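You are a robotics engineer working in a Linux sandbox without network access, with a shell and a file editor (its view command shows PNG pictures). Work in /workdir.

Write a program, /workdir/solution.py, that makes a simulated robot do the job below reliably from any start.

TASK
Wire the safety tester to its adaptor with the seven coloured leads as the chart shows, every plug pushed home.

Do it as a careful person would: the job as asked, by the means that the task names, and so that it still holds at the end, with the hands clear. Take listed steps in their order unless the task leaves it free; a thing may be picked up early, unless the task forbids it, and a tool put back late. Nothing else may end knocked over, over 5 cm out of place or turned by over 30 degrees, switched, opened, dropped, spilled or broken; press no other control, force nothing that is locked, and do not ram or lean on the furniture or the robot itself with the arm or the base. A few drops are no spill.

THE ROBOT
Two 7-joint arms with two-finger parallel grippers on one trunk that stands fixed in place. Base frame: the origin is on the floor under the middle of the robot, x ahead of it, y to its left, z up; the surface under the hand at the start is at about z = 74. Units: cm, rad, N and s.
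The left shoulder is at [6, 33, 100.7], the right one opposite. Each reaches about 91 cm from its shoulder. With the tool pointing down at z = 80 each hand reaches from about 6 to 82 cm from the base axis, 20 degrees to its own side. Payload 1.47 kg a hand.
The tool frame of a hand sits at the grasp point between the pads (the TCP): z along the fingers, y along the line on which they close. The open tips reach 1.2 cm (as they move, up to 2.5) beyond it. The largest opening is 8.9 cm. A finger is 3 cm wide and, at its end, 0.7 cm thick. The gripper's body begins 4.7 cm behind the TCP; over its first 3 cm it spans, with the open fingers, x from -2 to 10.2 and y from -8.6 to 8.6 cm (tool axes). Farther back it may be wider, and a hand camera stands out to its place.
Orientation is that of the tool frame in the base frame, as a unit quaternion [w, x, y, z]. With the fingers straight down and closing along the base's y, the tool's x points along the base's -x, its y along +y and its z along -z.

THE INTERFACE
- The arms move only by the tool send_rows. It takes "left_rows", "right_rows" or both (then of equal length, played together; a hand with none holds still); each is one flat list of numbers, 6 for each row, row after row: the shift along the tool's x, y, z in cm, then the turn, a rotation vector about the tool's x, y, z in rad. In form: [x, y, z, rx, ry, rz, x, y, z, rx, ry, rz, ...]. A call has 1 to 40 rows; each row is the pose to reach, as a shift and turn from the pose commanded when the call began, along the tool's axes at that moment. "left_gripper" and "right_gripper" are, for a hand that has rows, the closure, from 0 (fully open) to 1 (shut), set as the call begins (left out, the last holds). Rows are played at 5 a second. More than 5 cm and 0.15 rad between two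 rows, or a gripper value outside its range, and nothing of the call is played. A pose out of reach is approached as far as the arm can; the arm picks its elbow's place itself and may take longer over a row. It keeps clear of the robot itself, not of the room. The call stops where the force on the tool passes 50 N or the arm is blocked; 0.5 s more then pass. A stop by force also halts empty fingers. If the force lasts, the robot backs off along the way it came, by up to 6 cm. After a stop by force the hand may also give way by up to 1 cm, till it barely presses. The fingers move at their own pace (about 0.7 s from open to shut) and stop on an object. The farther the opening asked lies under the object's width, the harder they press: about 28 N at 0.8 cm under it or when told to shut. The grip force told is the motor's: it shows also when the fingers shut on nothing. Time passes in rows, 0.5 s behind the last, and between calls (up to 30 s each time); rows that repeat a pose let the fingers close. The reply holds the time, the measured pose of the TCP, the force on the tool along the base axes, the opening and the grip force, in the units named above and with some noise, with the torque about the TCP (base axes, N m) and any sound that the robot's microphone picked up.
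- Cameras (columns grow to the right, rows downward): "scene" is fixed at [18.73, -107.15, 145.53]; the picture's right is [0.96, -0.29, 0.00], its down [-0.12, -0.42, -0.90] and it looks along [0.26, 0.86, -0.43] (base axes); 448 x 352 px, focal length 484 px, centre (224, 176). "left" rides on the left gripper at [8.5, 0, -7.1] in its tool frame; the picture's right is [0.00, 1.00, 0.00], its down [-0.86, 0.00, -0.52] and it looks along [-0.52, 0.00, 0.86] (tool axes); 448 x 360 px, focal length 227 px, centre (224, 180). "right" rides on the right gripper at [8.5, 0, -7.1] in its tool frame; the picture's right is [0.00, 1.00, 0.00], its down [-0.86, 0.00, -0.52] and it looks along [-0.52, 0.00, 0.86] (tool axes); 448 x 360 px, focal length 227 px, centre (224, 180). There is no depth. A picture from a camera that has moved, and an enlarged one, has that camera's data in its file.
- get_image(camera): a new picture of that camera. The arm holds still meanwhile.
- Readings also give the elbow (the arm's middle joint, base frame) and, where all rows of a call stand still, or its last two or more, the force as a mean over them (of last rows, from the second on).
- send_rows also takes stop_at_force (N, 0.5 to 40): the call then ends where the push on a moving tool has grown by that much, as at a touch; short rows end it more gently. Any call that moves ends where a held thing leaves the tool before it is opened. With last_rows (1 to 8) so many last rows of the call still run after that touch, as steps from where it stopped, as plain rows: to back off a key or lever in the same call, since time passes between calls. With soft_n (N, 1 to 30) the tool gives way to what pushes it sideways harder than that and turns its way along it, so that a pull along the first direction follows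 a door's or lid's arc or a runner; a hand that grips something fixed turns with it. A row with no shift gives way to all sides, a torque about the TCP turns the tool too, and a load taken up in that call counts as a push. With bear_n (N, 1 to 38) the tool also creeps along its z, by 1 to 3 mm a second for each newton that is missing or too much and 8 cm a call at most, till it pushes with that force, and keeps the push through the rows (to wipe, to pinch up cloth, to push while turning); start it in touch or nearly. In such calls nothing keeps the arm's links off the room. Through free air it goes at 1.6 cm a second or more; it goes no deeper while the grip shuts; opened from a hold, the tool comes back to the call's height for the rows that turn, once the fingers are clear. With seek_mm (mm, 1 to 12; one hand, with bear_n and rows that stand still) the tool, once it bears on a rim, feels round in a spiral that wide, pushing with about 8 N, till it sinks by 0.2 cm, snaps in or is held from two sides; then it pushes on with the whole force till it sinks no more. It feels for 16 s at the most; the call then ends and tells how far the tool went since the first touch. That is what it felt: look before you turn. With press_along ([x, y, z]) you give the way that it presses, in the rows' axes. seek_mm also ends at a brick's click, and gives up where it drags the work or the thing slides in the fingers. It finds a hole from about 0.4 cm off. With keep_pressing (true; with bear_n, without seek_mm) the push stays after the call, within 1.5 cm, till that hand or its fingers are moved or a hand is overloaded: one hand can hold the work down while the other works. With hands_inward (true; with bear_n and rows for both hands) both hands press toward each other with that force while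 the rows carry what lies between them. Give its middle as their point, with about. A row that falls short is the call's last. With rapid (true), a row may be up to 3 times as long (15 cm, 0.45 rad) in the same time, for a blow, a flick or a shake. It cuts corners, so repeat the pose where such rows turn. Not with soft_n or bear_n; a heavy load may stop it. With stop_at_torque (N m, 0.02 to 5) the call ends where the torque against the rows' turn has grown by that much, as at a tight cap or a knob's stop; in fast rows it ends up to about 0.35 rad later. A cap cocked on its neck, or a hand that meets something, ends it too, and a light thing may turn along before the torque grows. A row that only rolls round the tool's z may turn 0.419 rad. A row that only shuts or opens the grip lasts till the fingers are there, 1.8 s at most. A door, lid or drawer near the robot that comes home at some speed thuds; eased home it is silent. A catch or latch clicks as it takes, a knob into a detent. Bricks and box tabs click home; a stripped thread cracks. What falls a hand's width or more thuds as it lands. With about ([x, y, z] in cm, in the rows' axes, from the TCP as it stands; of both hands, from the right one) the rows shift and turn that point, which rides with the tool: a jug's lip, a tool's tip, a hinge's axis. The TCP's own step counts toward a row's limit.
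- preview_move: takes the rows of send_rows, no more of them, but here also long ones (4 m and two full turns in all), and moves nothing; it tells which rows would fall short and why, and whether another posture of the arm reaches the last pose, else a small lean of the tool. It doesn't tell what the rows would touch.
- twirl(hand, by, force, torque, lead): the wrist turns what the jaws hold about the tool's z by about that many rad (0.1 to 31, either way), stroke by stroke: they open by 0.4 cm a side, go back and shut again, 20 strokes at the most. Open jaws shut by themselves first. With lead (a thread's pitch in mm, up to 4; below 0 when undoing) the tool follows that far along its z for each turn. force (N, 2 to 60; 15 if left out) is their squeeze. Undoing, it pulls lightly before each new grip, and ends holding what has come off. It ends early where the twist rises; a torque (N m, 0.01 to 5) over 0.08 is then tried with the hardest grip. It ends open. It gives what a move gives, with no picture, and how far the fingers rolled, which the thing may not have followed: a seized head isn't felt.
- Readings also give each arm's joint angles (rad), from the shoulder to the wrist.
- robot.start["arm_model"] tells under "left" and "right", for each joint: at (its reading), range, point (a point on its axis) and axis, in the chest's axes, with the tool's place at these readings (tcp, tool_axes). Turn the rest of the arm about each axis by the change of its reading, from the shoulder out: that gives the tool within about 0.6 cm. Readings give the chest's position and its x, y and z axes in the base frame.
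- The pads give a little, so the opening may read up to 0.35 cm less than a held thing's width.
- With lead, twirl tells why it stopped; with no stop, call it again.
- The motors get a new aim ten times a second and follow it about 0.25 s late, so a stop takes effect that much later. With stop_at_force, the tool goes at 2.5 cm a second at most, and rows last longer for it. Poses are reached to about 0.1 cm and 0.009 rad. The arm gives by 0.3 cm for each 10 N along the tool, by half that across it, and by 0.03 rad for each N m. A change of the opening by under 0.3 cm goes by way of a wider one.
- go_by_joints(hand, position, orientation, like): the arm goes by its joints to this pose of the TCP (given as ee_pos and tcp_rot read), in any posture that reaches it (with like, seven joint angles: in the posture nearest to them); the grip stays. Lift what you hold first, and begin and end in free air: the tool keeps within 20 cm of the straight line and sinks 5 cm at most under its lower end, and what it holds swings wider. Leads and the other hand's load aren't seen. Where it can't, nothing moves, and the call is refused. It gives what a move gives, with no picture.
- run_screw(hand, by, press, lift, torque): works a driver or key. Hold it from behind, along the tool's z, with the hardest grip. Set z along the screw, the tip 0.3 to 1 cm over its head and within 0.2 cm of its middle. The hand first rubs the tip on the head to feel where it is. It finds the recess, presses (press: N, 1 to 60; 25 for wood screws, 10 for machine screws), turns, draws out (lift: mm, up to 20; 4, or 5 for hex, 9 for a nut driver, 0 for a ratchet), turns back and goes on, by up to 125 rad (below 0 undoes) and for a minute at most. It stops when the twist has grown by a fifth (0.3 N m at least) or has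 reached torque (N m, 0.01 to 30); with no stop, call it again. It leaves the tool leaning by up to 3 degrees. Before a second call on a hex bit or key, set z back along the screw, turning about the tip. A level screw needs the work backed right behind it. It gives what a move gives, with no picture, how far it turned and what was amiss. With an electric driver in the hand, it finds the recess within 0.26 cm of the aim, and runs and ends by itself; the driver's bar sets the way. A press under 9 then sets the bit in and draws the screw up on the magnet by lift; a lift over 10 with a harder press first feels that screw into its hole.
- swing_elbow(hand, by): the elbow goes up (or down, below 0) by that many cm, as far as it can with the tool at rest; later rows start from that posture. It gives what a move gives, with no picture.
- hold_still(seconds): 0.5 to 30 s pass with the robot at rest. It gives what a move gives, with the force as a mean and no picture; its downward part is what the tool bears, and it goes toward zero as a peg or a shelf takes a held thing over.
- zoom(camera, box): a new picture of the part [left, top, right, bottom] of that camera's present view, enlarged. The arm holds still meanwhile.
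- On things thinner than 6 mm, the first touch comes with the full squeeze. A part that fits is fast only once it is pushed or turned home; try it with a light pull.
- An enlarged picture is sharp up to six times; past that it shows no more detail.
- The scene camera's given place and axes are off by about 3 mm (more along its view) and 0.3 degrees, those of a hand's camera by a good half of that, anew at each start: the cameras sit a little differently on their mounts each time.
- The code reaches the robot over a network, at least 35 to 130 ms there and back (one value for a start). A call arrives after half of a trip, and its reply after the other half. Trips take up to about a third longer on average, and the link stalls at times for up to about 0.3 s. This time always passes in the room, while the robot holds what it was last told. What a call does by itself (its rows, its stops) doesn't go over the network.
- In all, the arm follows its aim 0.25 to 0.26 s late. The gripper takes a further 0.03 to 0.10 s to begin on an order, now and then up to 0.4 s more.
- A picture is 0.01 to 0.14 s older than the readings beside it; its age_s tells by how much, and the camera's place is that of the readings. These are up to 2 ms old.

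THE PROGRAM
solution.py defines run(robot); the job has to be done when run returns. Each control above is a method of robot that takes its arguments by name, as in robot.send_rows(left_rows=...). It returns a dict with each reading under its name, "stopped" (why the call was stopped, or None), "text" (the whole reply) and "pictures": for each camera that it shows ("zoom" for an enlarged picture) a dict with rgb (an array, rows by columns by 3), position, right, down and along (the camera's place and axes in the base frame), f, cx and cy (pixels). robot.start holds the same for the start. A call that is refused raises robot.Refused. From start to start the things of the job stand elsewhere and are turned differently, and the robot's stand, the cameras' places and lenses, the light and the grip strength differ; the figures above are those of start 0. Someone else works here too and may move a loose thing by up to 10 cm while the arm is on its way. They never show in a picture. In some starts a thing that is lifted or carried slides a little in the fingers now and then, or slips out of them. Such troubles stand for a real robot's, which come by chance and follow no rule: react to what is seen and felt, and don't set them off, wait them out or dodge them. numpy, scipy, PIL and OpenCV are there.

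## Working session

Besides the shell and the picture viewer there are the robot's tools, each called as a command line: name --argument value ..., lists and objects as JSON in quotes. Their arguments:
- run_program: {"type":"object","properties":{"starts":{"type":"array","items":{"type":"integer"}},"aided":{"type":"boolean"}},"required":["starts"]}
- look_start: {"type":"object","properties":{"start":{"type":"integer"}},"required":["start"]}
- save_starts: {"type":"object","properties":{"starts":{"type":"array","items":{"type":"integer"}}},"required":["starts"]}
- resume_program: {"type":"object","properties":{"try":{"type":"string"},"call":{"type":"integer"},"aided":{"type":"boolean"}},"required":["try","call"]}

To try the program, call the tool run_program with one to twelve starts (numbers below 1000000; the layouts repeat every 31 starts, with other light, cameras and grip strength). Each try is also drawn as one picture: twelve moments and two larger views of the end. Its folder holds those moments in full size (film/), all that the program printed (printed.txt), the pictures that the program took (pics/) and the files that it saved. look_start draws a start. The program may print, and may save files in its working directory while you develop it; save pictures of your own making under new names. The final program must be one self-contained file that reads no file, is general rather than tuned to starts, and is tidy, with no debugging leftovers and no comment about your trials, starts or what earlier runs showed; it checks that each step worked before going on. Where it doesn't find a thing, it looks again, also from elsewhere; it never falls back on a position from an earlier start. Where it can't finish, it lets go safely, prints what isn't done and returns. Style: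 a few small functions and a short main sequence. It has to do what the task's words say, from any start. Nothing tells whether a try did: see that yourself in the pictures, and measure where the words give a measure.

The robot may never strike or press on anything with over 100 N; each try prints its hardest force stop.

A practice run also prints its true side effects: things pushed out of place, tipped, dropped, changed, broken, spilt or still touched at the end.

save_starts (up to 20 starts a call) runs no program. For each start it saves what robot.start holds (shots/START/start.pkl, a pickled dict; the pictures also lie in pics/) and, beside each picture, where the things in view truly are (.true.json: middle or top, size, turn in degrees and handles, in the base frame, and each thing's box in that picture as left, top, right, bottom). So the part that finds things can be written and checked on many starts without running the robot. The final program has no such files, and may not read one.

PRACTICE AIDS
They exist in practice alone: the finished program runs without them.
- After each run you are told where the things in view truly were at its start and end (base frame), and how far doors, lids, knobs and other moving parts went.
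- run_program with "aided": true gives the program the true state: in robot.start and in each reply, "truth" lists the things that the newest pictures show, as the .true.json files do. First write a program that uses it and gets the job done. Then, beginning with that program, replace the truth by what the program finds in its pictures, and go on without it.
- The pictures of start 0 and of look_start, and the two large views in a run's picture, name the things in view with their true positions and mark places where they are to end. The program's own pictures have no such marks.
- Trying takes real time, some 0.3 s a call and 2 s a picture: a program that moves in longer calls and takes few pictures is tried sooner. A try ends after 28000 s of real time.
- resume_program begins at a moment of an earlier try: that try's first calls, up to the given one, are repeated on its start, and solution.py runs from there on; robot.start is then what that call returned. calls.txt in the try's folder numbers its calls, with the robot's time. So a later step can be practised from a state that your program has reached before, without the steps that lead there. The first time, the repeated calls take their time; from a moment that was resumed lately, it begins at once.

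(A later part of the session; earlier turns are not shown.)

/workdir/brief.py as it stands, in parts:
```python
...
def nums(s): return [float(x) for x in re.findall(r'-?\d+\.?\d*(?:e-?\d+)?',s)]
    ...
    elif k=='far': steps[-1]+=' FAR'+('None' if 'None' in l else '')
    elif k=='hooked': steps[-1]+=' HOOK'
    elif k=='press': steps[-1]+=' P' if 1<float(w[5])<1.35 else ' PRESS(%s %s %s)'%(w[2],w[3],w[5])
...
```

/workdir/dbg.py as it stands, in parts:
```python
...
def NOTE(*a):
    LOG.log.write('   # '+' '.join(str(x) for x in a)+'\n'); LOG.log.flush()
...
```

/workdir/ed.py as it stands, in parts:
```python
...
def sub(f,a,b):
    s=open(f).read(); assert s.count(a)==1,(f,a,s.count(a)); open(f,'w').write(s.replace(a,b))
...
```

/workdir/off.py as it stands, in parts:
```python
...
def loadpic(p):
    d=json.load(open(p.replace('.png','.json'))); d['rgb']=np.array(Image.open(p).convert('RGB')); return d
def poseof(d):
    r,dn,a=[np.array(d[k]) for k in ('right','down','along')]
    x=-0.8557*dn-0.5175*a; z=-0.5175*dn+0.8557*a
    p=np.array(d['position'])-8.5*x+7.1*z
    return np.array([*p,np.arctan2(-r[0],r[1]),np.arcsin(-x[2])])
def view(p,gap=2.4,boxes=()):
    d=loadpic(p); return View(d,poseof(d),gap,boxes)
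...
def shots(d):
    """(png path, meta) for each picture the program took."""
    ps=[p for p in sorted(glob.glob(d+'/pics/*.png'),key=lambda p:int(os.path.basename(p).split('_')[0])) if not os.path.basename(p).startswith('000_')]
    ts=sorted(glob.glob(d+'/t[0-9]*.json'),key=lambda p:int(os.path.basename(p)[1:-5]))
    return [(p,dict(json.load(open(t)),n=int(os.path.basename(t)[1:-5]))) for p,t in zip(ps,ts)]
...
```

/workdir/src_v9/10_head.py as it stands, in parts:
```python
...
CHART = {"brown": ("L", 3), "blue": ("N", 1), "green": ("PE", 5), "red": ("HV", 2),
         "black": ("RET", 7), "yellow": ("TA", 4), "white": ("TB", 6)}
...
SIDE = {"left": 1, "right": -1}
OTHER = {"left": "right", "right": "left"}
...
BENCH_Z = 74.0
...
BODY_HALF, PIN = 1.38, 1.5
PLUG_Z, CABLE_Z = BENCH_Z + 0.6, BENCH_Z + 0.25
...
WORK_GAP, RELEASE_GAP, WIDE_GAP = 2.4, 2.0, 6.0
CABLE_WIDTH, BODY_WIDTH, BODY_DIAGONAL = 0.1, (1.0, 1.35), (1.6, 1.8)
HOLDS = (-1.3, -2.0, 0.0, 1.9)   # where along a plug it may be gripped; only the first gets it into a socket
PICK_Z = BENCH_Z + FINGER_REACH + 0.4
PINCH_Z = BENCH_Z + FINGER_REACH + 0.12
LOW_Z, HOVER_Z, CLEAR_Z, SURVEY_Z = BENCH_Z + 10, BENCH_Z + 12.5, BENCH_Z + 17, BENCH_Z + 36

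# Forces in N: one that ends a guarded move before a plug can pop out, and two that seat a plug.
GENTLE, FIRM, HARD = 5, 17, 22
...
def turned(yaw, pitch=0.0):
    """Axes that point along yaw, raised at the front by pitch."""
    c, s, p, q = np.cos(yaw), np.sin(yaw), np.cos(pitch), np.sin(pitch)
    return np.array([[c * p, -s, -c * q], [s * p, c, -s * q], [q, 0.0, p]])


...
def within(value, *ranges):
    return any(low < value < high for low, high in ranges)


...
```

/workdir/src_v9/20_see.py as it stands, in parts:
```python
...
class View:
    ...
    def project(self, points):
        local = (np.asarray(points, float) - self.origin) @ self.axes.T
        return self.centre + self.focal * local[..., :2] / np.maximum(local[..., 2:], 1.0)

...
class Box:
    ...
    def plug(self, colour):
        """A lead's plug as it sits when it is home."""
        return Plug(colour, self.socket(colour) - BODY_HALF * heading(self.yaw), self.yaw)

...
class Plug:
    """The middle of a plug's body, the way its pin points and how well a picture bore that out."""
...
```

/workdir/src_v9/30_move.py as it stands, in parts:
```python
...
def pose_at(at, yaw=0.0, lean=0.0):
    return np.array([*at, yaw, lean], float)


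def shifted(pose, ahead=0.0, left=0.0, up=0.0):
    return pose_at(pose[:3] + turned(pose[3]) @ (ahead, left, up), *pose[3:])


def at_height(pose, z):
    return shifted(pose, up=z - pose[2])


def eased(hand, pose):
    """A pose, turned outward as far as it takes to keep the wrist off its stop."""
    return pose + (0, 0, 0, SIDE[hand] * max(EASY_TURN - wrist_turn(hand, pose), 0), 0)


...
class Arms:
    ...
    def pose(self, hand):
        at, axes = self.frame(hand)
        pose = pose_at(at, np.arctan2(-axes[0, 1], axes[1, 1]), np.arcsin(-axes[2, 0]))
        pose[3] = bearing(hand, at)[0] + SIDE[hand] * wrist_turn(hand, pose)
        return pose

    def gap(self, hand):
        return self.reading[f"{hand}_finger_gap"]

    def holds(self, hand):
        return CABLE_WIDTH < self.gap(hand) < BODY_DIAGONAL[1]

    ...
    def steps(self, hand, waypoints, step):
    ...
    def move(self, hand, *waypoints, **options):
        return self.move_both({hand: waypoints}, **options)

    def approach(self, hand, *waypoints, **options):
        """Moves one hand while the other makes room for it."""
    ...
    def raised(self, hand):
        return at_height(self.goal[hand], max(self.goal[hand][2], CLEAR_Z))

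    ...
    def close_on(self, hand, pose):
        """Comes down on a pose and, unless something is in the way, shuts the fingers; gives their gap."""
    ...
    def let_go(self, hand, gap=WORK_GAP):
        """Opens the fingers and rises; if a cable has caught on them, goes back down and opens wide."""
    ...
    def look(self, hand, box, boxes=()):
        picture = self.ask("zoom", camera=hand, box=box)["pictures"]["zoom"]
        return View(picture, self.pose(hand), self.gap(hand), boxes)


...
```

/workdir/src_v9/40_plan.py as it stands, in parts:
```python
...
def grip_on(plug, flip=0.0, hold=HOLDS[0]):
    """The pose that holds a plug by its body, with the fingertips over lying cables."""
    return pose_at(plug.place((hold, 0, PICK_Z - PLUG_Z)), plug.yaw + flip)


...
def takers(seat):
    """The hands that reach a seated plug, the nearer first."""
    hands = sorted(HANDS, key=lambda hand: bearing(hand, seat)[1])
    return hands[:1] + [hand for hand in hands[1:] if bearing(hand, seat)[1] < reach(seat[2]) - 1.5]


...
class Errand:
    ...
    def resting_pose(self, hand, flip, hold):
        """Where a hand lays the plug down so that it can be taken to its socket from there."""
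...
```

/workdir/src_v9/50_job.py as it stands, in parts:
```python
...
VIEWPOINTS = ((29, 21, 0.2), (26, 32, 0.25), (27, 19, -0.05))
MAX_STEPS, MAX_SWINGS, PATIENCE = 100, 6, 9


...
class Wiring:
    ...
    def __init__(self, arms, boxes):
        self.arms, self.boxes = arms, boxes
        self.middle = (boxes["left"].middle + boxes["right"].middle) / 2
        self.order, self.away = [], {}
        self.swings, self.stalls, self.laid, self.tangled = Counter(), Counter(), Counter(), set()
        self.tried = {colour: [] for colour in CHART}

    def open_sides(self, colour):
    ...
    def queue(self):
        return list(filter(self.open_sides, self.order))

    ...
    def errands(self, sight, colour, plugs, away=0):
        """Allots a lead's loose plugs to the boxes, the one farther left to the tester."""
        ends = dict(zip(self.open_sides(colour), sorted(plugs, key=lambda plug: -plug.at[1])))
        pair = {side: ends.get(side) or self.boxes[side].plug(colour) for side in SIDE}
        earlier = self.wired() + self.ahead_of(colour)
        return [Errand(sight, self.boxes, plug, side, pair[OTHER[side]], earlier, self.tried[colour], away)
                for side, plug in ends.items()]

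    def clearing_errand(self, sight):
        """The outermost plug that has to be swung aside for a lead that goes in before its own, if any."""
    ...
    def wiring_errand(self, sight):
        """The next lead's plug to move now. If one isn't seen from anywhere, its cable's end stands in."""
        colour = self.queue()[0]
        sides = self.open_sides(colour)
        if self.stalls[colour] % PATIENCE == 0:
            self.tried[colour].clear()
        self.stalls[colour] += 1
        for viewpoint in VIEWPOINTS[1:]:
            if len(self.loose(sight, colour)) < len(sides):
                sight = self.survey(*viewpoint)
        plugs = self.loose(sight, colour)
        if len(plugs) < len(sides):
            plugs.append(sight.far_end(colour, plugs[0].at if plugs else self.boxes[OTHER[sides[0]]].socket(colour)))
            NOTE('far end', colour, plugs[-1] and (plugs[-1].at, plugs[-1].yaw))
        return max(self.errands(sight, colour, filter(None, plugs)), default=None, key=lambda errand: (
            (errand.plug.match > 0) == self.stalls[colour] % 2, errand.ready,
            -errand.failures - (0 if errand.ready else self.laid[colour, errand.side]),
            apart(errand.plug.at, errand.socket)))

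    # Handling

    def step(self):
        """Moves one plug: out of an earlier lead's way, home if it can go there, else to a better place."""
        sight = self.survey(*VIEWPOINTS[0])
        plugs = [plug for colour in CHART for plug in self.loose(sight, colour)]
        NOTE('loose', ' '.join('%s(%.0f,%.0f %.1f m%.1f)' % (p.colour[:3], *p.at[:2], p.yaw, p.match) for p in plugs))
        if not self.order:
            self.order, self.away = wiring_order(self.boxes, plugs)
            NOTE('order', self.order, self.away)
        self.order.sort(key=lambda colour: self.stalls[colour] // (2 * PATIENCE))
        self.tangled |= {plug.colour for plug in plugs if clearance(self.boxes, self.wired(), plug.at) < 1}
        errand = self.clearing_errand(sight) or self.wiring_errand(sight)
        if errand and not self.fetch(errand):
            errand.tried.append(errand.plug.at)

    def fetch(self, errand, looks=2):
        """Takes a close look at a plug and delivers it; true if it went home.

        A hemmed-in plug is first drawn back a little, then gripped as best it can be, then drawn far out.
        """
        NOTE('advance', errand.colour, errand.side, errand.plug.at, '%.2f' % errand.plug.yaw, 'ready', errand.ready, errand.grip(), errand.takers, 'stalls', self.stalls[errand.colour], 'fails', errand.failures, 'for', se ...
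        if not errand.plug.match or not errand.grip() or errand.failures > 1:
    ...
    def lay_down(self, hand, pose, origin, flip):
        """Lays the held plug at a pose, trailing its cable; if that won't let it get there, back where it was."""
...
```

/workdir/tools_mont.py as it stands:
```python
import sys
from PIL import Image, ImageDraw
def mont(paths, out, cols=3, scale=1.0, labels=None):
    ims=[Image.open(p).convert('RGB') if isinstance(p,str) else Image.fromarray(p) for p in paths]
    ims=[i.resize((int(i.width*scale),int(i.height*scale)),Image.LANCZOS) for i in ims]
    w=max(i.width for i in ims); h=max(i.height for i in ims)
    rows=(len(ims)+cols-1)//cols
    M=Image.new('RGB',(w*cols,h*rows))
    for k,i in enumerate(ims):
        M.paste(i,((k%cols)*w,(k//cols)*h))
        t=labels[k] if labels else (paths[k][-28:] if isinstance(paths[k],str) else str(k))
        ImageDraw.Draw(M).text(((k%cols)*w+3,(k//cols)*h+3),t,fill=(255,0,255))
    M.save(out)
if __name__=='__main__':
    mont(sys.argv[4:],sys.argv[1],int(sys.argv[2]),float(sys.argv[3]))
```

View /workdir/tmp/a.png

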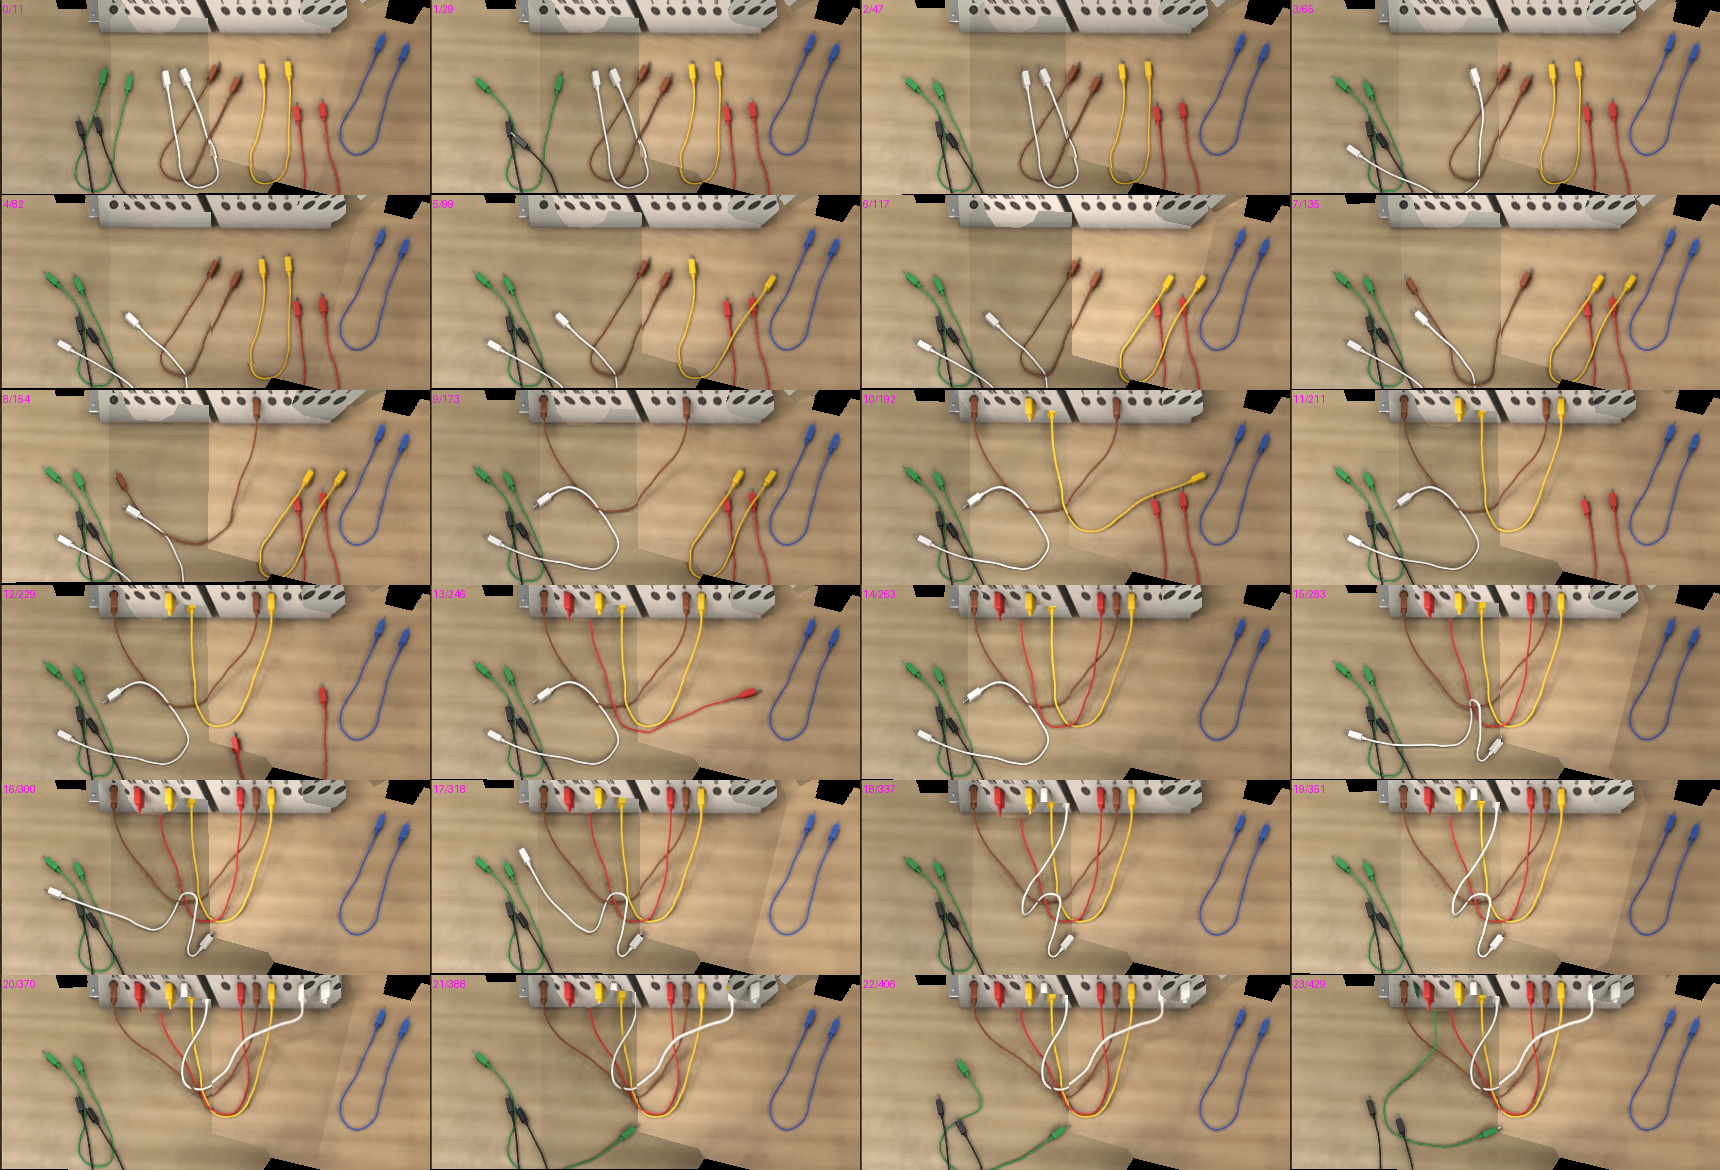

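```bash
cd /workdir && for s in 027_start92 027_start95 028_start107 032_start108; do echo $s $(grep -B3 'towed False evidence 0' runs/$s/log.txt | grep -oE '^[0-9]+ zoom' | cut -d' ' -f1 | tr '\n' ' '); done; cat > tmp/e0.py <<'E'
from off import *
from tools_mont import mont
ims=[];lab=[]
for run,cs in (('027_start92',(246,274,298,397,416,454,915)),('027_start95',(474,493)),('028_start107',(626,672,816)),('032_start108',(606,655,736,954))):
    sh=shots('runs/'+run)
    for c in cs:
        p,m=min([x for x in sh if 'draw_out' in x[1]['why']],key=lambda x:abs(x[1]['n']-c)); v=view(p); im=v.rgb.astype(np.uint8).copy(); ps=poseof(loadpic(p))
        for sd in (1,-1):
            q=np.array([*ps[:2],74.3])+np.array([(-1.5,sd*1.2,0),(1.5,sd*1.2,0),(1.5,sd*1.9,0),(-1.5,sd*1.9,0)])@turned(ps[3]).T
            cv2.polylines(im,[(v.project(q)).astype(np.int32)],True,(255,0,255),1)
        ims.append(im); lab.append('%s %d'%(run,m['n']))
mont(ims,'tmp/a.png',4,.9,lab)
E
PYTHONPATH=.:$PYTHONPATH python3 tmp/e0.py
```

```text
027_start92 251 265 279 299 397 416 435 454 474 493 915
027_start95 474 493
028_start107 626 672 816
032_start108 533 606 635 655 674 693 736 755 840 955 975 995 1015 1034 1053 1072 1093 1114 1134 1153 1172 1192 1212 1231 1250 1270 1290 1310 1331 1353 1373 1392 1412 1432 1453 1474 1495 1517 1537 1557 1577 1597 1617 1636 1656 1678 1698 1718 1739 1760 1780 1799 1820 1841 1861
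```

View /workdir/tmp/a.png

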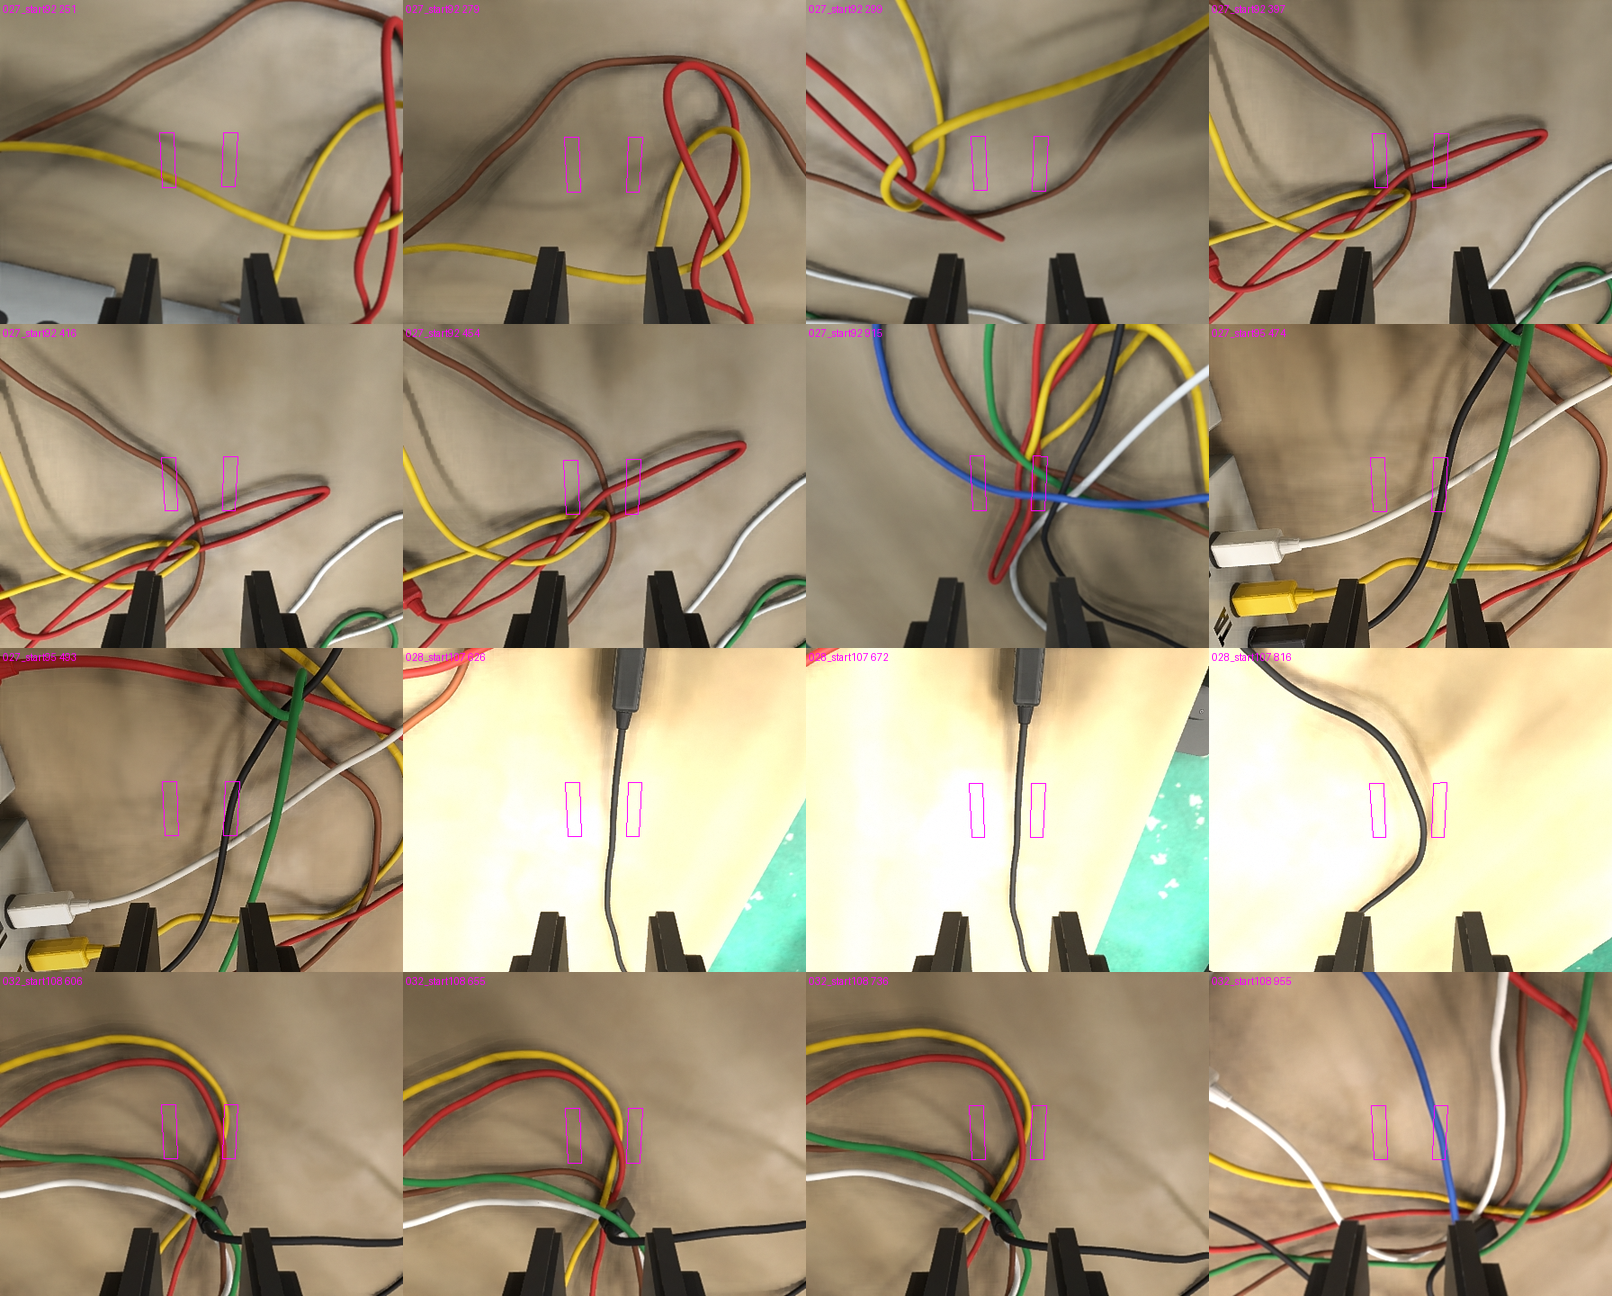

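```bash
cd /workdir && cat res.py ed.py build.sh final.sh; ls src; cat src/0*.py 2>/dev/null | head -80
```

```text
"""python3 res.py RUN call : builds solution.py to go on from that call of RUN, with the boxes and what was plugged by then"""
import sys,re,subprocess
from maps import *
d='runs/'+sys.argv[1]; call=int(sys.argv[2]); b=getboxes(d); n=0; filled={'left':[],'right':[]}
for l in open(d+'/log.txt'):
    if re.match(r'\d+ ',l): n=int(l.split()[0])
    if n>call: break
    w=l.split()
    if w[1]=='advance': cur=w[2:4]
    if w[1]=='seated': filled[cur[1]].append(cur[0])
    if w[1]=='order': order=l[l.index('['):l.index(']')+1]; away=l[l.index('{'):].strip()
subprocess.run('sh build.sh',shell=True)
open('solution.py','a').write('''
def run(robot):
    global LOG
    LOG=Logged(robot); arms=Arms(LOG)
    boxes={h:Box(h,*v) for h,v in %r.items()}
    for h,f in %r.items(): boxes[h].filled=set(f)
    job=Wiring(arms,boxes); job.order,job.away=%s,%s
    for _ in range(%s):
        if job.missing() and not arms.strained: job.step()
    print(job.missing(),arms.strained); arms.park()
'''%({h:(b[h].middle.tolist(),float(b[h].yaw)) for h in b},filled,order,away,sys.argv[3] if len(sys.argv)>3 else 14))
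open('tmp/last_boxes','w').write(sys.argv[1]); print(filled)
H,S,M,P,J='src/10_head.py','src/20_see.py','src/30_move.py','src/40_plan.py','src/50_job.py'
def sub(f,a,b):
    s=open(f).read(); assert s.count(a)==1,(f,a,s.count(a)); open(f,'w').write(s.replace(a,b))
def between(f,a,b,new):
    s=open(f).read(); i=s.index(a); j=s.index(b,i) if b else len(s); open(f,'w').write(s[:i]+new+s[j:])
cd /workdir; cat src/[0-9]*.py dbg.py > solution.py; python3 -c "import solution"
# builds the program without the development logging
cd /workdir; cat src/[0-9]*.py | grep -vE '^\s*NOTE\(|# DEV' > ${1:-solution.py}
python3 - ${1:-solution.py} <<'PY'
import sys,ast,re,collections
s=open(sys.argv[1]).read(); t=ast.parse(s)
print('lines',s.count('\n'),'NOTE' in s)
for i,l in enumerate(s.split('\n'),1):
    if len(l)>120: print('long',i,len(l),l.strip()[:70])
words=collections.Counter(re.findall(r'[A-Za-z_]\w*',s))
for n in ast.walk(t):
    if isinstance(n,(ast.FunctionDef,ast.ClassDef)):
        if words[n.name]<2: print('unused',n.name)
        if isinstance(n,ast.FunctionDef):
            if n.end_lineno-n.lineno>22: print('big',n.name,n.end_lineno-n.lineno+1)
            loads={m.id for m in ast.walk(n) if isinstance(m,ast.Name) and isinstance(m.ctx,ast.Load)}
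            for m in ast.walk(n):
                nm=m.id if isinstance(m,ast.Name) and isinstance(m.ctx,ast.Store) else m.arg if isinstance(m,ast.arg) else None
                if nm and nm not in loads and nm not in('_','self'): print('unused local',n.name,nm)
    elif isinstance(n,ast.Name) and n.id.isupper() and words[n.id]<2: print('unused',n.id)
    elif isinstance(n,ast.alias) and words[n.asname or n.name]<2: print('unused import',n.name)
    elif isinstance(n,ast.Attribute) and isinstance(n.ctx,ast.Store) and len(re.findall(r'\.'+n.attr+r'\b',s))<2: print('unused attr',n.attr)
PY
10_head.py
20_see.py
30_move.py
40_plan.py
50_job.py
```

View /workdir/start0/pics/000_scene.png

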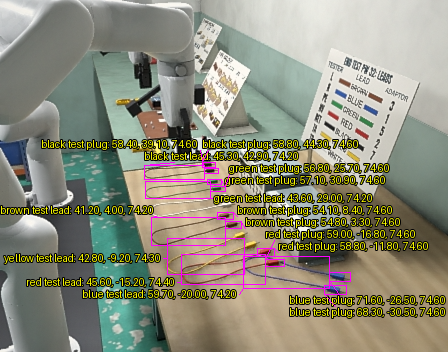

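```bash
cd /workdir && cat > tmp/e1.py <<'E'
from ed import *
sub(H,"LOW_Z, HOVER_Z, CLEAR_Z, SURVEY_Z = BENCH_Z + 10, BENCH_Z + 12.5, BENCH_Z + 17, BENCH_Z + 36\n",
"LOW_Z, HOVER_Z, CLEAR_Z, SURVEY_Z, HAUL_Z = (BENCH_Z + rise for rise in (10, 12.5, 17, 36, 44))\n")
sub(J,"MAX_STEPS, MAX_SWINGS, PATIENCE = 100, 6, 9\n","MAX_STEPS, MAX_SWINGS, MAX_SETBACKS, PATIENCE = 100, 6, 3, 9\n")
sub(J,"""        self.swings, self.stalls, self.laid, self.tangled = Counter(), Counter(), Counter(), set()
        self.tried = {colour: [] for colour in CHART}
""","""        self.swings, self.stalls, self.setbacks, self.laid = (Counter() for _ in range(4))
        self.tangled, self.tried = set(), {colour: [] for colour in CHART}
""")
sub(J,"""        errand = self.clearing_errand(sight) or self.wiring_errand(sight)
        if errand and not self.fetch(errand):
            errand.tried.append(errand.plug.at)
""","""        colour = self.queue()[0]
        if self.setbacks[colour] >= MAX_SETBACKS:
            self.setbacks[colour] = 0
            self.rescue(sight, colour)
        elif errand := self.clearing_errand(sight) or self.wiring_errand(sight):
            if not self.fetch(errand):
                errand.tried.append(errand.plug.at)
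                self.setbacks[colour] += errand.colour == colour and (errand.failures > 0 or not errand.plug.match)

    def rescue(self, sight, colour):
        \"\"\"Frees a lead whose one plug can't be got at by its other plug, which is unplugged if it is in.\"\"\"
        arms, self.tangled = self.arms, self.tangled | {colour}
        for box in (box for box in self.boxes.values() if colour in box.filled):
            seat = grip_on(box.plug(colour))
            hand = takers(seat)[0]
            NOTE('advance', colour, box.side, seat[:3], '0.0 ready False', (hand, 0), 'rescue for', colour)
            arms.approach(hand, arms.raised(hand), at_height(seat, CLEAR_Z), gap=RELEASE_GAP)
            if within(arms.close_on(hand, seat), BODY_WIDTH):
                arms.move(hand, shifted(seat, -PIN - 1.5), step=0.3, stop_at_force=HARD + 8)
                NOTE('unplugged', colour, box.side, 'gap %.2f' % arms.gap(hand), arms.pose(hand) - seat)
                if arms.holds(hand) and arms.pose(hand)[0] < seat[0] - PIN:
                    box.filled.remove(colour)
                    arms.strained = False
                    return self.haul(sight, hand, colour, 0, HOLDS[0])
            return arms.let_go(hand, RELEASE_GAP)

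    def haul(self, sight, hand, colour, flip, hold):
        \"\"\"Lifts the held plug up and aside until its whole lead is clear of the others, and lays it down there.\"\"\"
        arms, away, (x, y, _) = self.arms, SIDE[hand], self.middle
        ends = [Plug(colour, (x - 20, y + away * aside, PLUG_Z), 0) for aside in (36, 22)]
        rest = self.errands(sight, colour, ends, away)[::away][0].resting_pose(hand, flip, hold)
        here, arms.wary = arms.goal[hand], True
        start = pose_at((min(here[0], x - 10), here[1], LOW_Z), here[3])
        top = pose_at((x - 26, y + away * 42, HAUL_Z), flip)
        free = arms.approach(hand, eased(hand, start), eased(hand, top), step=3.2)
        NOTE('hauled', free, arms.pose(hand), arms.reading[f"{hand}_force"])
        arms.look(OTHER[hand], [0, 0, 448, 360])  # DEV
        self.lay_down(hand, rest, at_height(start, PICK_Z), flip)
""")
E
PYTHONPATH=. python3 tmp/e1.py; cat dbg.py | head -70
python3 - <<'E'
s=open('/workdir/res.py').read()
s=s.replace("    if w[1]=='seated': filled[cur[1]].append(cur[0])\n","    if w[1]=='seated': filled[cur[1]].append(cur[0])\n    if w[1]=='unplugged': filled[w[3]].remove(w[2])\n")
s=s.replace("job.order,job.away=%s,%s\n","job.order,job.away=%s,%s\n    %s\n").replace("order,away,sys.argv[3]","order,away,sys.argv[4] if len(sys.argv)>4 else 'pass',sys.argv[3]")
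open('/workdir/res.py','w').write(s)
s=open('/workdir/brief.py').read()
s=s.replace("    elif k=='hooked'","    elif k=='unplugged': steps[-1]+=' UNPLUG'\n    elif k=='hauled': steps[-1]+=' HAUL'+('' if w[2]=='True' else 'stopped(%.0f,%.0f,%.0f)'%tuple(nums(l)[:3]))\n    elif k=='hooked'")
open('/workdir/brief.py','w').write(s)
E
python3 res.py 032_start108 506 5 "job.setbacks['black']=3"; sed -n 500,512p runs/032_start108/calls.txt
```

```text
# ---- development logging
import json, time, pickle
np.set_printoptions(precision=2, suppress=True, linewidth=200)
class Logged:
    def __init__(s, r): s.r=r; s.start=r.start; s.Refused=r.Refused; s.n=0; s.t0=time.time(); s.log=open('log.txt','w'); s.last=r.start
    def __getattr__(s, name):
        def f(**k):
            t=time.time(); r=getattr(s.r,name)(**k); s.n+=1
            if 'left_ee_pos' in r: s.last=r
            if r.get('pictures'):
                json.dump({'truth':r.get('truth'),'hand':k.get('camera'),'gap':s.last.get(str(k.get('camera'))+'_finger_gap'),'why':WHY()},open('t%03d.json'%s.n,'w'))
                s.log.write('%03d %s %s %s\n'%(s.n,name,k,WHY()))
            else:
                hs=[h for h in HANDS if h+'_rows' in k or k.get('hand')==h] or HANDS
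                ex=[l for l in r['text'].split('\n') if l and not l.startswith(('left_','right_','clock','chest','left joints','right joints','stops so far'))]
                s.log.write('%03d t%.1f r%.0f(%.1f) %s %s n%d %s %s %s\n'%(s.n,r.get('clock',0),time.time()-s.t0,time.time()-t,WHY(),name[:4],len(k.get(hs[0]+'_rows',[]))//6,
                    {a:b for a,b in k.items() if 'rows' not in a and 'gripper' not in a} or '',
                    ' | '.join('%s %s y%.2f F%s g%.2f j %s'%(h[0],r[h+'_ee_pos'],2*np.arctan2(-r[h+'_tcp_rot'][1],r[h+'_tcp_rot'][2]),r[h+'_force'],r[h+'_finger_gap'],np.round(r[h+'_joint angles'],1)[[0,3,6]]) for h in hs if h+'_ee_pos' in r),ex or ''))
            s.log.flush()
            return r
        return f
def WHY():
    import traceback
    return '>'.join(f.name for f in traceback.extract_stack() if f.name not in ('f','WHY','send','move','move_both','<genexpr>','<listcomp>','<dictcomp>','<module>','run','look') and 'solution' in f.filename)[-40:]
_run=run
def NOTE(*a):
    LOG.log.write('   # '+' '.join(str(x) for x in a)+'\n'); LOG.log.flush()
def run(robot):
    global LOG
    LOG=Logged(robot); _run(LOG)
{'left': ['brown', 'yellow', 'red', 'white', 'green', 'black'], 'right': ['brown', 'yellow', 'red', 'white', 'green']}
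500 806.2 s zoom
501 806.3 s zoom
502 811.2 s send_rows
503 811.4 s zoom
504 815.6 s send_rows
505 815.7 s zoom
506 818.7 s send_rows
507 820.0 s go_by_joints
508 820.2 s zoom
509 820.3 s zoom
510 820.4 s zoom
511 820.5 s zoom
512 823.1 s send_rows
```

```bash
cd /workdir && tail -12 solution.py | cut -c1-220 && grep -n "def rescue\|def haul" solution.py; ls -d runs/03* 
```

```text
    LOG=Logged(robot); _run(LOG)

def run(robot):
    global LOG
    LOG=Logged(robot); arms=Arms(LOG)
    boxes={h:Box(h,*v) for h,v in {'left': ([69.6922672105158, -3.1037531727561434, 78.5], -0.0022263778791163273), 'right': ([69.93719138859772, -27.07637528785411, 78.5], -0.006828978048787792)}.items()}
    for h,f in {'left': ['brown', 'yellow', 'red', 'white', 'green', 'black'], 'right': ['brown', 'yellow', 'red', 'white', 'green']}.items(): boxes[h].filled=set(f)
    job=Wiring(arms,boxes); job.order,job.away=['brown', 'yellow', 'red', 'white', 'green', 'black', 'blue'],{'brown': -1, 'yellow': -1, 'red': -1, 'white': 1, 'green': 1, 'black': 1, 'blue': -1}
    job.setbacks['black']=3
    for _ in range(5):
        if job.missing() and not arms.strained: job.step()
    print(job.missing(),arms.strained); arms.park()
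1115:    def rescue(self, sight, colour):
1132:    def haul(self, sight, hand, colour, flip, hold):
runs/030_start115
runs/032_start107
runs/032_start108
runs/032_start114
runs/032_start115
runs/032_start116
runs/032_start117
runs/032_start118
runs/032_start119
runs/032_start120
runs/032_start121
runs/032_start122
runs/032_start3
```

resume_program --try "032_start108" --call 507

```text
start 108: the program ran to its end; ended at 1107 s after 102 calls; force stops 0; side effects: none; picture: runs/033_start108/film.png
truly, at the start (base frame, cm): brown test lead middle [48.5, -10.6, 74.3]; brown test plug middle [61.5, -14.7, 74.6], turned -119.0 degrees; brown test plug middle [59.1, -19.2, 74.6], turned -118.0 degrees; blue test lead middle [54.2, -45.8, 74.2]; blue test plug middle [67.6, -48.1, 74.6], turned -111.0 degrees; blue test plug middle [65.8, -53.0, 74.6], turned -111.0 degrees; green test lead middle [47.0, 8.0, 74.2]; green test plug middle [60.5, 7.3, 74.6], turned -104.0 degrees; green test plug middle [59.3, 2.2, 74.6], turned -104.0 degrees; red test lead middle [40.5, -35.9, 74.2]; red test plug middle [53.3, -31.4, 74.6], turned -81.0 degrees; red test plug middle [54.1, -36.5, 74.6], turned -81.0 degrees; black test lead middle [37.9, 6.7, 74.2]; black test plug middle [50.4, 12.1, 74.6], turned -76.0 degrees; black test plug middle [51.1, 8.5, 74.6], turned -75.0 degrees; yellow test lead middle [48.6, -26.5, 74.2]
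truly, at the end (base frame, cm): brown test lead middle [58.2, -10.3, 75.9]; brown test plug middle [68.6, 5.4, 78.5], turned -90.0 degrees; brown test plug middle [68.6, -24.2, 78.5], turned -90.0 degrees; blue test lead middle [50.4, -25.4, 75.3]; blue test plug middle [44.8, -16.3, 74.7], turned -62.0 degrees; blue test plug middle [68.6, -18.6, 78.5], turned -90.0 degrees; green test lead middle [57.9, -15.2, 76.6]; green test plug middle [68.6, -0.2, 78.5], turned -90.0 degrees; green test plug middle [68.6, -29.8, 78.5], turned -91.0 degrees; red test lead middle [56.5, -14.5, 75.9]; red test plug middle [68.6, -3.0, 78.5], turned -91.0 degrees; red test plug middle [68.6, -21.4, 78.5], turned -90.0 degrees; black test lead middle [59.6, -20.8, 77.2]; black test plug middle [68.6, -35.4, 78.5], turned -90.0 degrees; black test plug middle [68.6, -5.8, 78.5], turned -90.0 degrees; yellow test lead middle [56.3, -17.4, 75.6]
[('blue', 'left')] False
```

```bash
cd /workdir && python3 brief.py 033_start108 | cut -c1-170; sed -n 1,32p runs/033_start108/log.txt | cut -c1-230; python3 maps.py 033_start108 0 5
```

```text
0/5 bla>L (67,-6 0.0) nr r POP@12 UNPLUG HAUL lay(43,-62 -0.8)
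1/23 bla>R (44,-63 -0.8) r T noseek(-0.7,-0.1,-0.1) touch@39(press) HOME MEND
2/47 bla>L (56,-23 2.0) r T touch@53(close_on) HOME MEND
3/69 blu>L (67,-48 -0.4) nr r lay(43,-17 0.0)
4/87 blu>R (59,-44 -0.7) r HOME
001 t821.1 r0(0.5) step>survey>ask send n2  l [40.84, 5.82, 109.9] y-0.00 F[0.2, 0.4, -0.6] g2.39 j [ 0.1  2.  -2.5] | r [40.76, -36.2, 110.01] y-0.24 F[-0.6, -0.6, -0.2] g2.40 j [ 0.1  2.2 -2.9] 
002 zoom {'camera': 'left', 'box': [15, 25, 240, 206]} step>survey>ask
003 zoom {'camera': 'left', 'box': [208, 25, 433, 206]} step>survey>ask
004 zoom {'camera': 'right', 'box': [15, 25, 240, 206]} step>survey>ask
005 zoom {'camera': 'right', 'box': [208, 25, 433, 206]} step>survey>ask
   # loose blu(67,-48 -0.4 m0.9) blu(65,-53 -0.4 m0.9)
   # advance black left [67.01 -5.9  80.8 ] 0.0 ready False ('right', 0) rescue for black
006 t826.1 r5(1.7) step>rescue>approach>ask send n11  l [40.96, 24.19, 109.65] y-0.00 F[-0.5, -0.4, -0.3] g1.98 j [ 0.   2.2 -3. ] | r [66.87, -6.4, 90.87] y0.00 F[-0.4, 0.4, 0.5] g2.02 j [ 0.4  1.1 -2.7] 
007 t827.4 r6(0.6) step>rescue>close_on>ask send n3  r [67.02, -6.38, 83.39] y0.00 F[-0.9, 0.5, 0.8] g2.02 j [ 0.4  1.2 -2.7] 
008 t829.0 r7(0.7) step>rescue>close_on>trim>ask send n1  r [66.89, -5.85, 83.28] y0.00 F[1.3, 0.3, -0.4] g2.02 j [ 0.4  1.2 -2.7] 
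009 t830.6 r8(0.7) step>rescue>close_on>ask send n1 {'stop_at_force': 5} r [66.86, -5.82, 80.94] y0.00 F[0.8, -0.1, 0.1] g2.02 j [ 0.4  1.2 -2.7] 
010 t831.4 r9(1.1) step>rescue>close_on>trim>ask send n1  r [67.03, -5.99, 80.78] y0.00 F[0.1, -0.3, 0.3] g2.02 j [ 0.4  1.2 -2.7] 
011 t832.8 r10(1.3) step>rescue>close_on>ask send n1  r [66.99, -5.84, 80.76] y0.01 F[0.5, 1.8, 0.5] g1.22 j [ 0.4  1.2 -2.7] 
   # close_on gap 1.22 [0.5, 1.8, 0.5]
012 t835.7 r14(3.6) step>rescue>ask send n11 {'stop_at_force': 30} r [63.85, -6.27, 80.85] y-0.00 F[-0.6, 0.5, 0.0] g1.22 j [ 0.4  1.4 -2.7] ['heard: pop']
   # unplugged black left gap 1.22 [-3.16 -0.37  0.05  0.    0.  ]
013 t864.0 r49(35.2) step>rescue>haul>approach>ask send n22 {'stop_at_force': 5} l [40.9, 24.21, 109.74] y0.00 F[0.2, 0.1, 0.2] g1.98 j [ 0.   2.2 -3. ] | r [43.82, -57.36, 118.15] y-0.72 F[0.2, -0.3, -0.9] g1.22 j [-0.2  1.4 -3. 
   # hauled True [ 43.82 -57.36 118.15  -0.72  -0.  ] [0.2, -0.3, -0.9]
014 zoom {'camera': 'left', 'box': [0, 0, 448, 360]} step>rescue>haul>ask
015 t884.0 r80(30.2) >rescue>haul>lay_down>carry>approach>ask send n18 {'stop_at_force': 5} r [42.95, -62.62, 78.95] y-0.83 F[0.1, -0.3, 0.3] g1.22 j [-0.5  2.2 -3.1] 
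   # lay_down [ 42.94 -62.13  76.9   -0.83   0.  ] gap 1.22 True
016 t885.4 r82(1.8) step>rescue>haul>lay_down>set_down>ask send n1 {'stop_at_force': 5} r [42.84, -62.69, 77.09] y-0.83 F[-0.5, 0.1, 0.1] g1.22 j [-0.5  2.2 -3.1] 
017 t886.4 r83(1.1) rescue>haul>lay_down>set_down>let_go>ask send n1  r [42.84, -62.69, 77.1] y-0.83 F[-0.4, 0.5, 0.2] g2.39 j [-0.5  2.2 -3.1] 
018 t896.6 r88(4.3) rescue>haul>lay_down>set_down>let_go>ask send n6 {'stop_at_force': 5} r [42.65, -62.8, 101.33] y-0.83 F[0.9, -0.8, 0.0] g2.39 j [-0.5  1.9 -3. ] 
019 t898.9 r89(1.1) step>survey>ask send n8  l [40.72, 5.83, 109.94] y0.01 F[0.3, 0.2, -0.7] g2.42 j [ 0.1  2.  -2.5] | r [40.6, -36.56, 109.81] y-0.24 F[-0.4, -0.3, -1.1] g2.39 j [-0.1  2.3 -3. ] 
020 zoom {'camera': 'left', 'box': [15, 25, 240, 206]} step>survey>ask
021 zoom {'camera': 'left', 'box': [208, 25, 433, 206]} step>survey>ask
022 zoom {'camera': 'right', 'box': [15, 25, 240, 206]} step>survey>ask
023 zoom {'camera': 'right', 'box': [208, 25, 433, 206]} step>survey>ask
   # loose blu(67,-48 -0.4 m0.9) blu(65,-53 -0.4 m0.9) bla(44,-63 -0.8 m0.8) bla(56,-25 1.0 m0.5)
   # advance black right [ 43.64 -63.39  74.6 ] -0.81 ready True ('right', 0) ['right'] stalls 1 fails 0 for black tangled True
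024 t903.2 r94(1.6) step>fetch>hover>approach>ask send n9  r [42.31, -63.15, 86.27] y-0.83 F[0.5, 0.2, 0.4] g2.39 j [-0.3  2.2 -3.1] 
5
```

View /workdir/tmp/a.png

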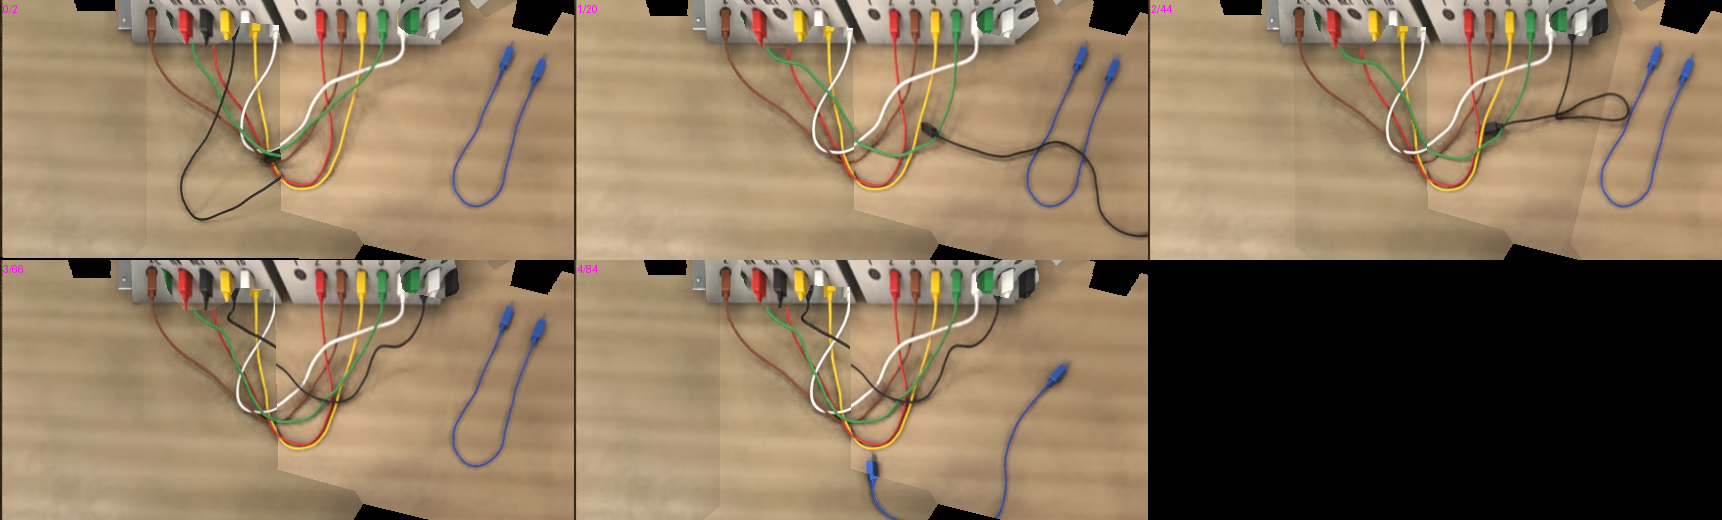

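```bash
cd /workdir && python3 at.py 033 108:14,25,49; ls runs/033_start108/film | head -20
```

```text
00_0s.png
01_38s.png
02_81s.png
03_126s.png
04_185s.png
05_262s.png
06_334s.png
07_471s.png
08_659s.png
09_811s.png
10_966s.png
11_1107s.png
```

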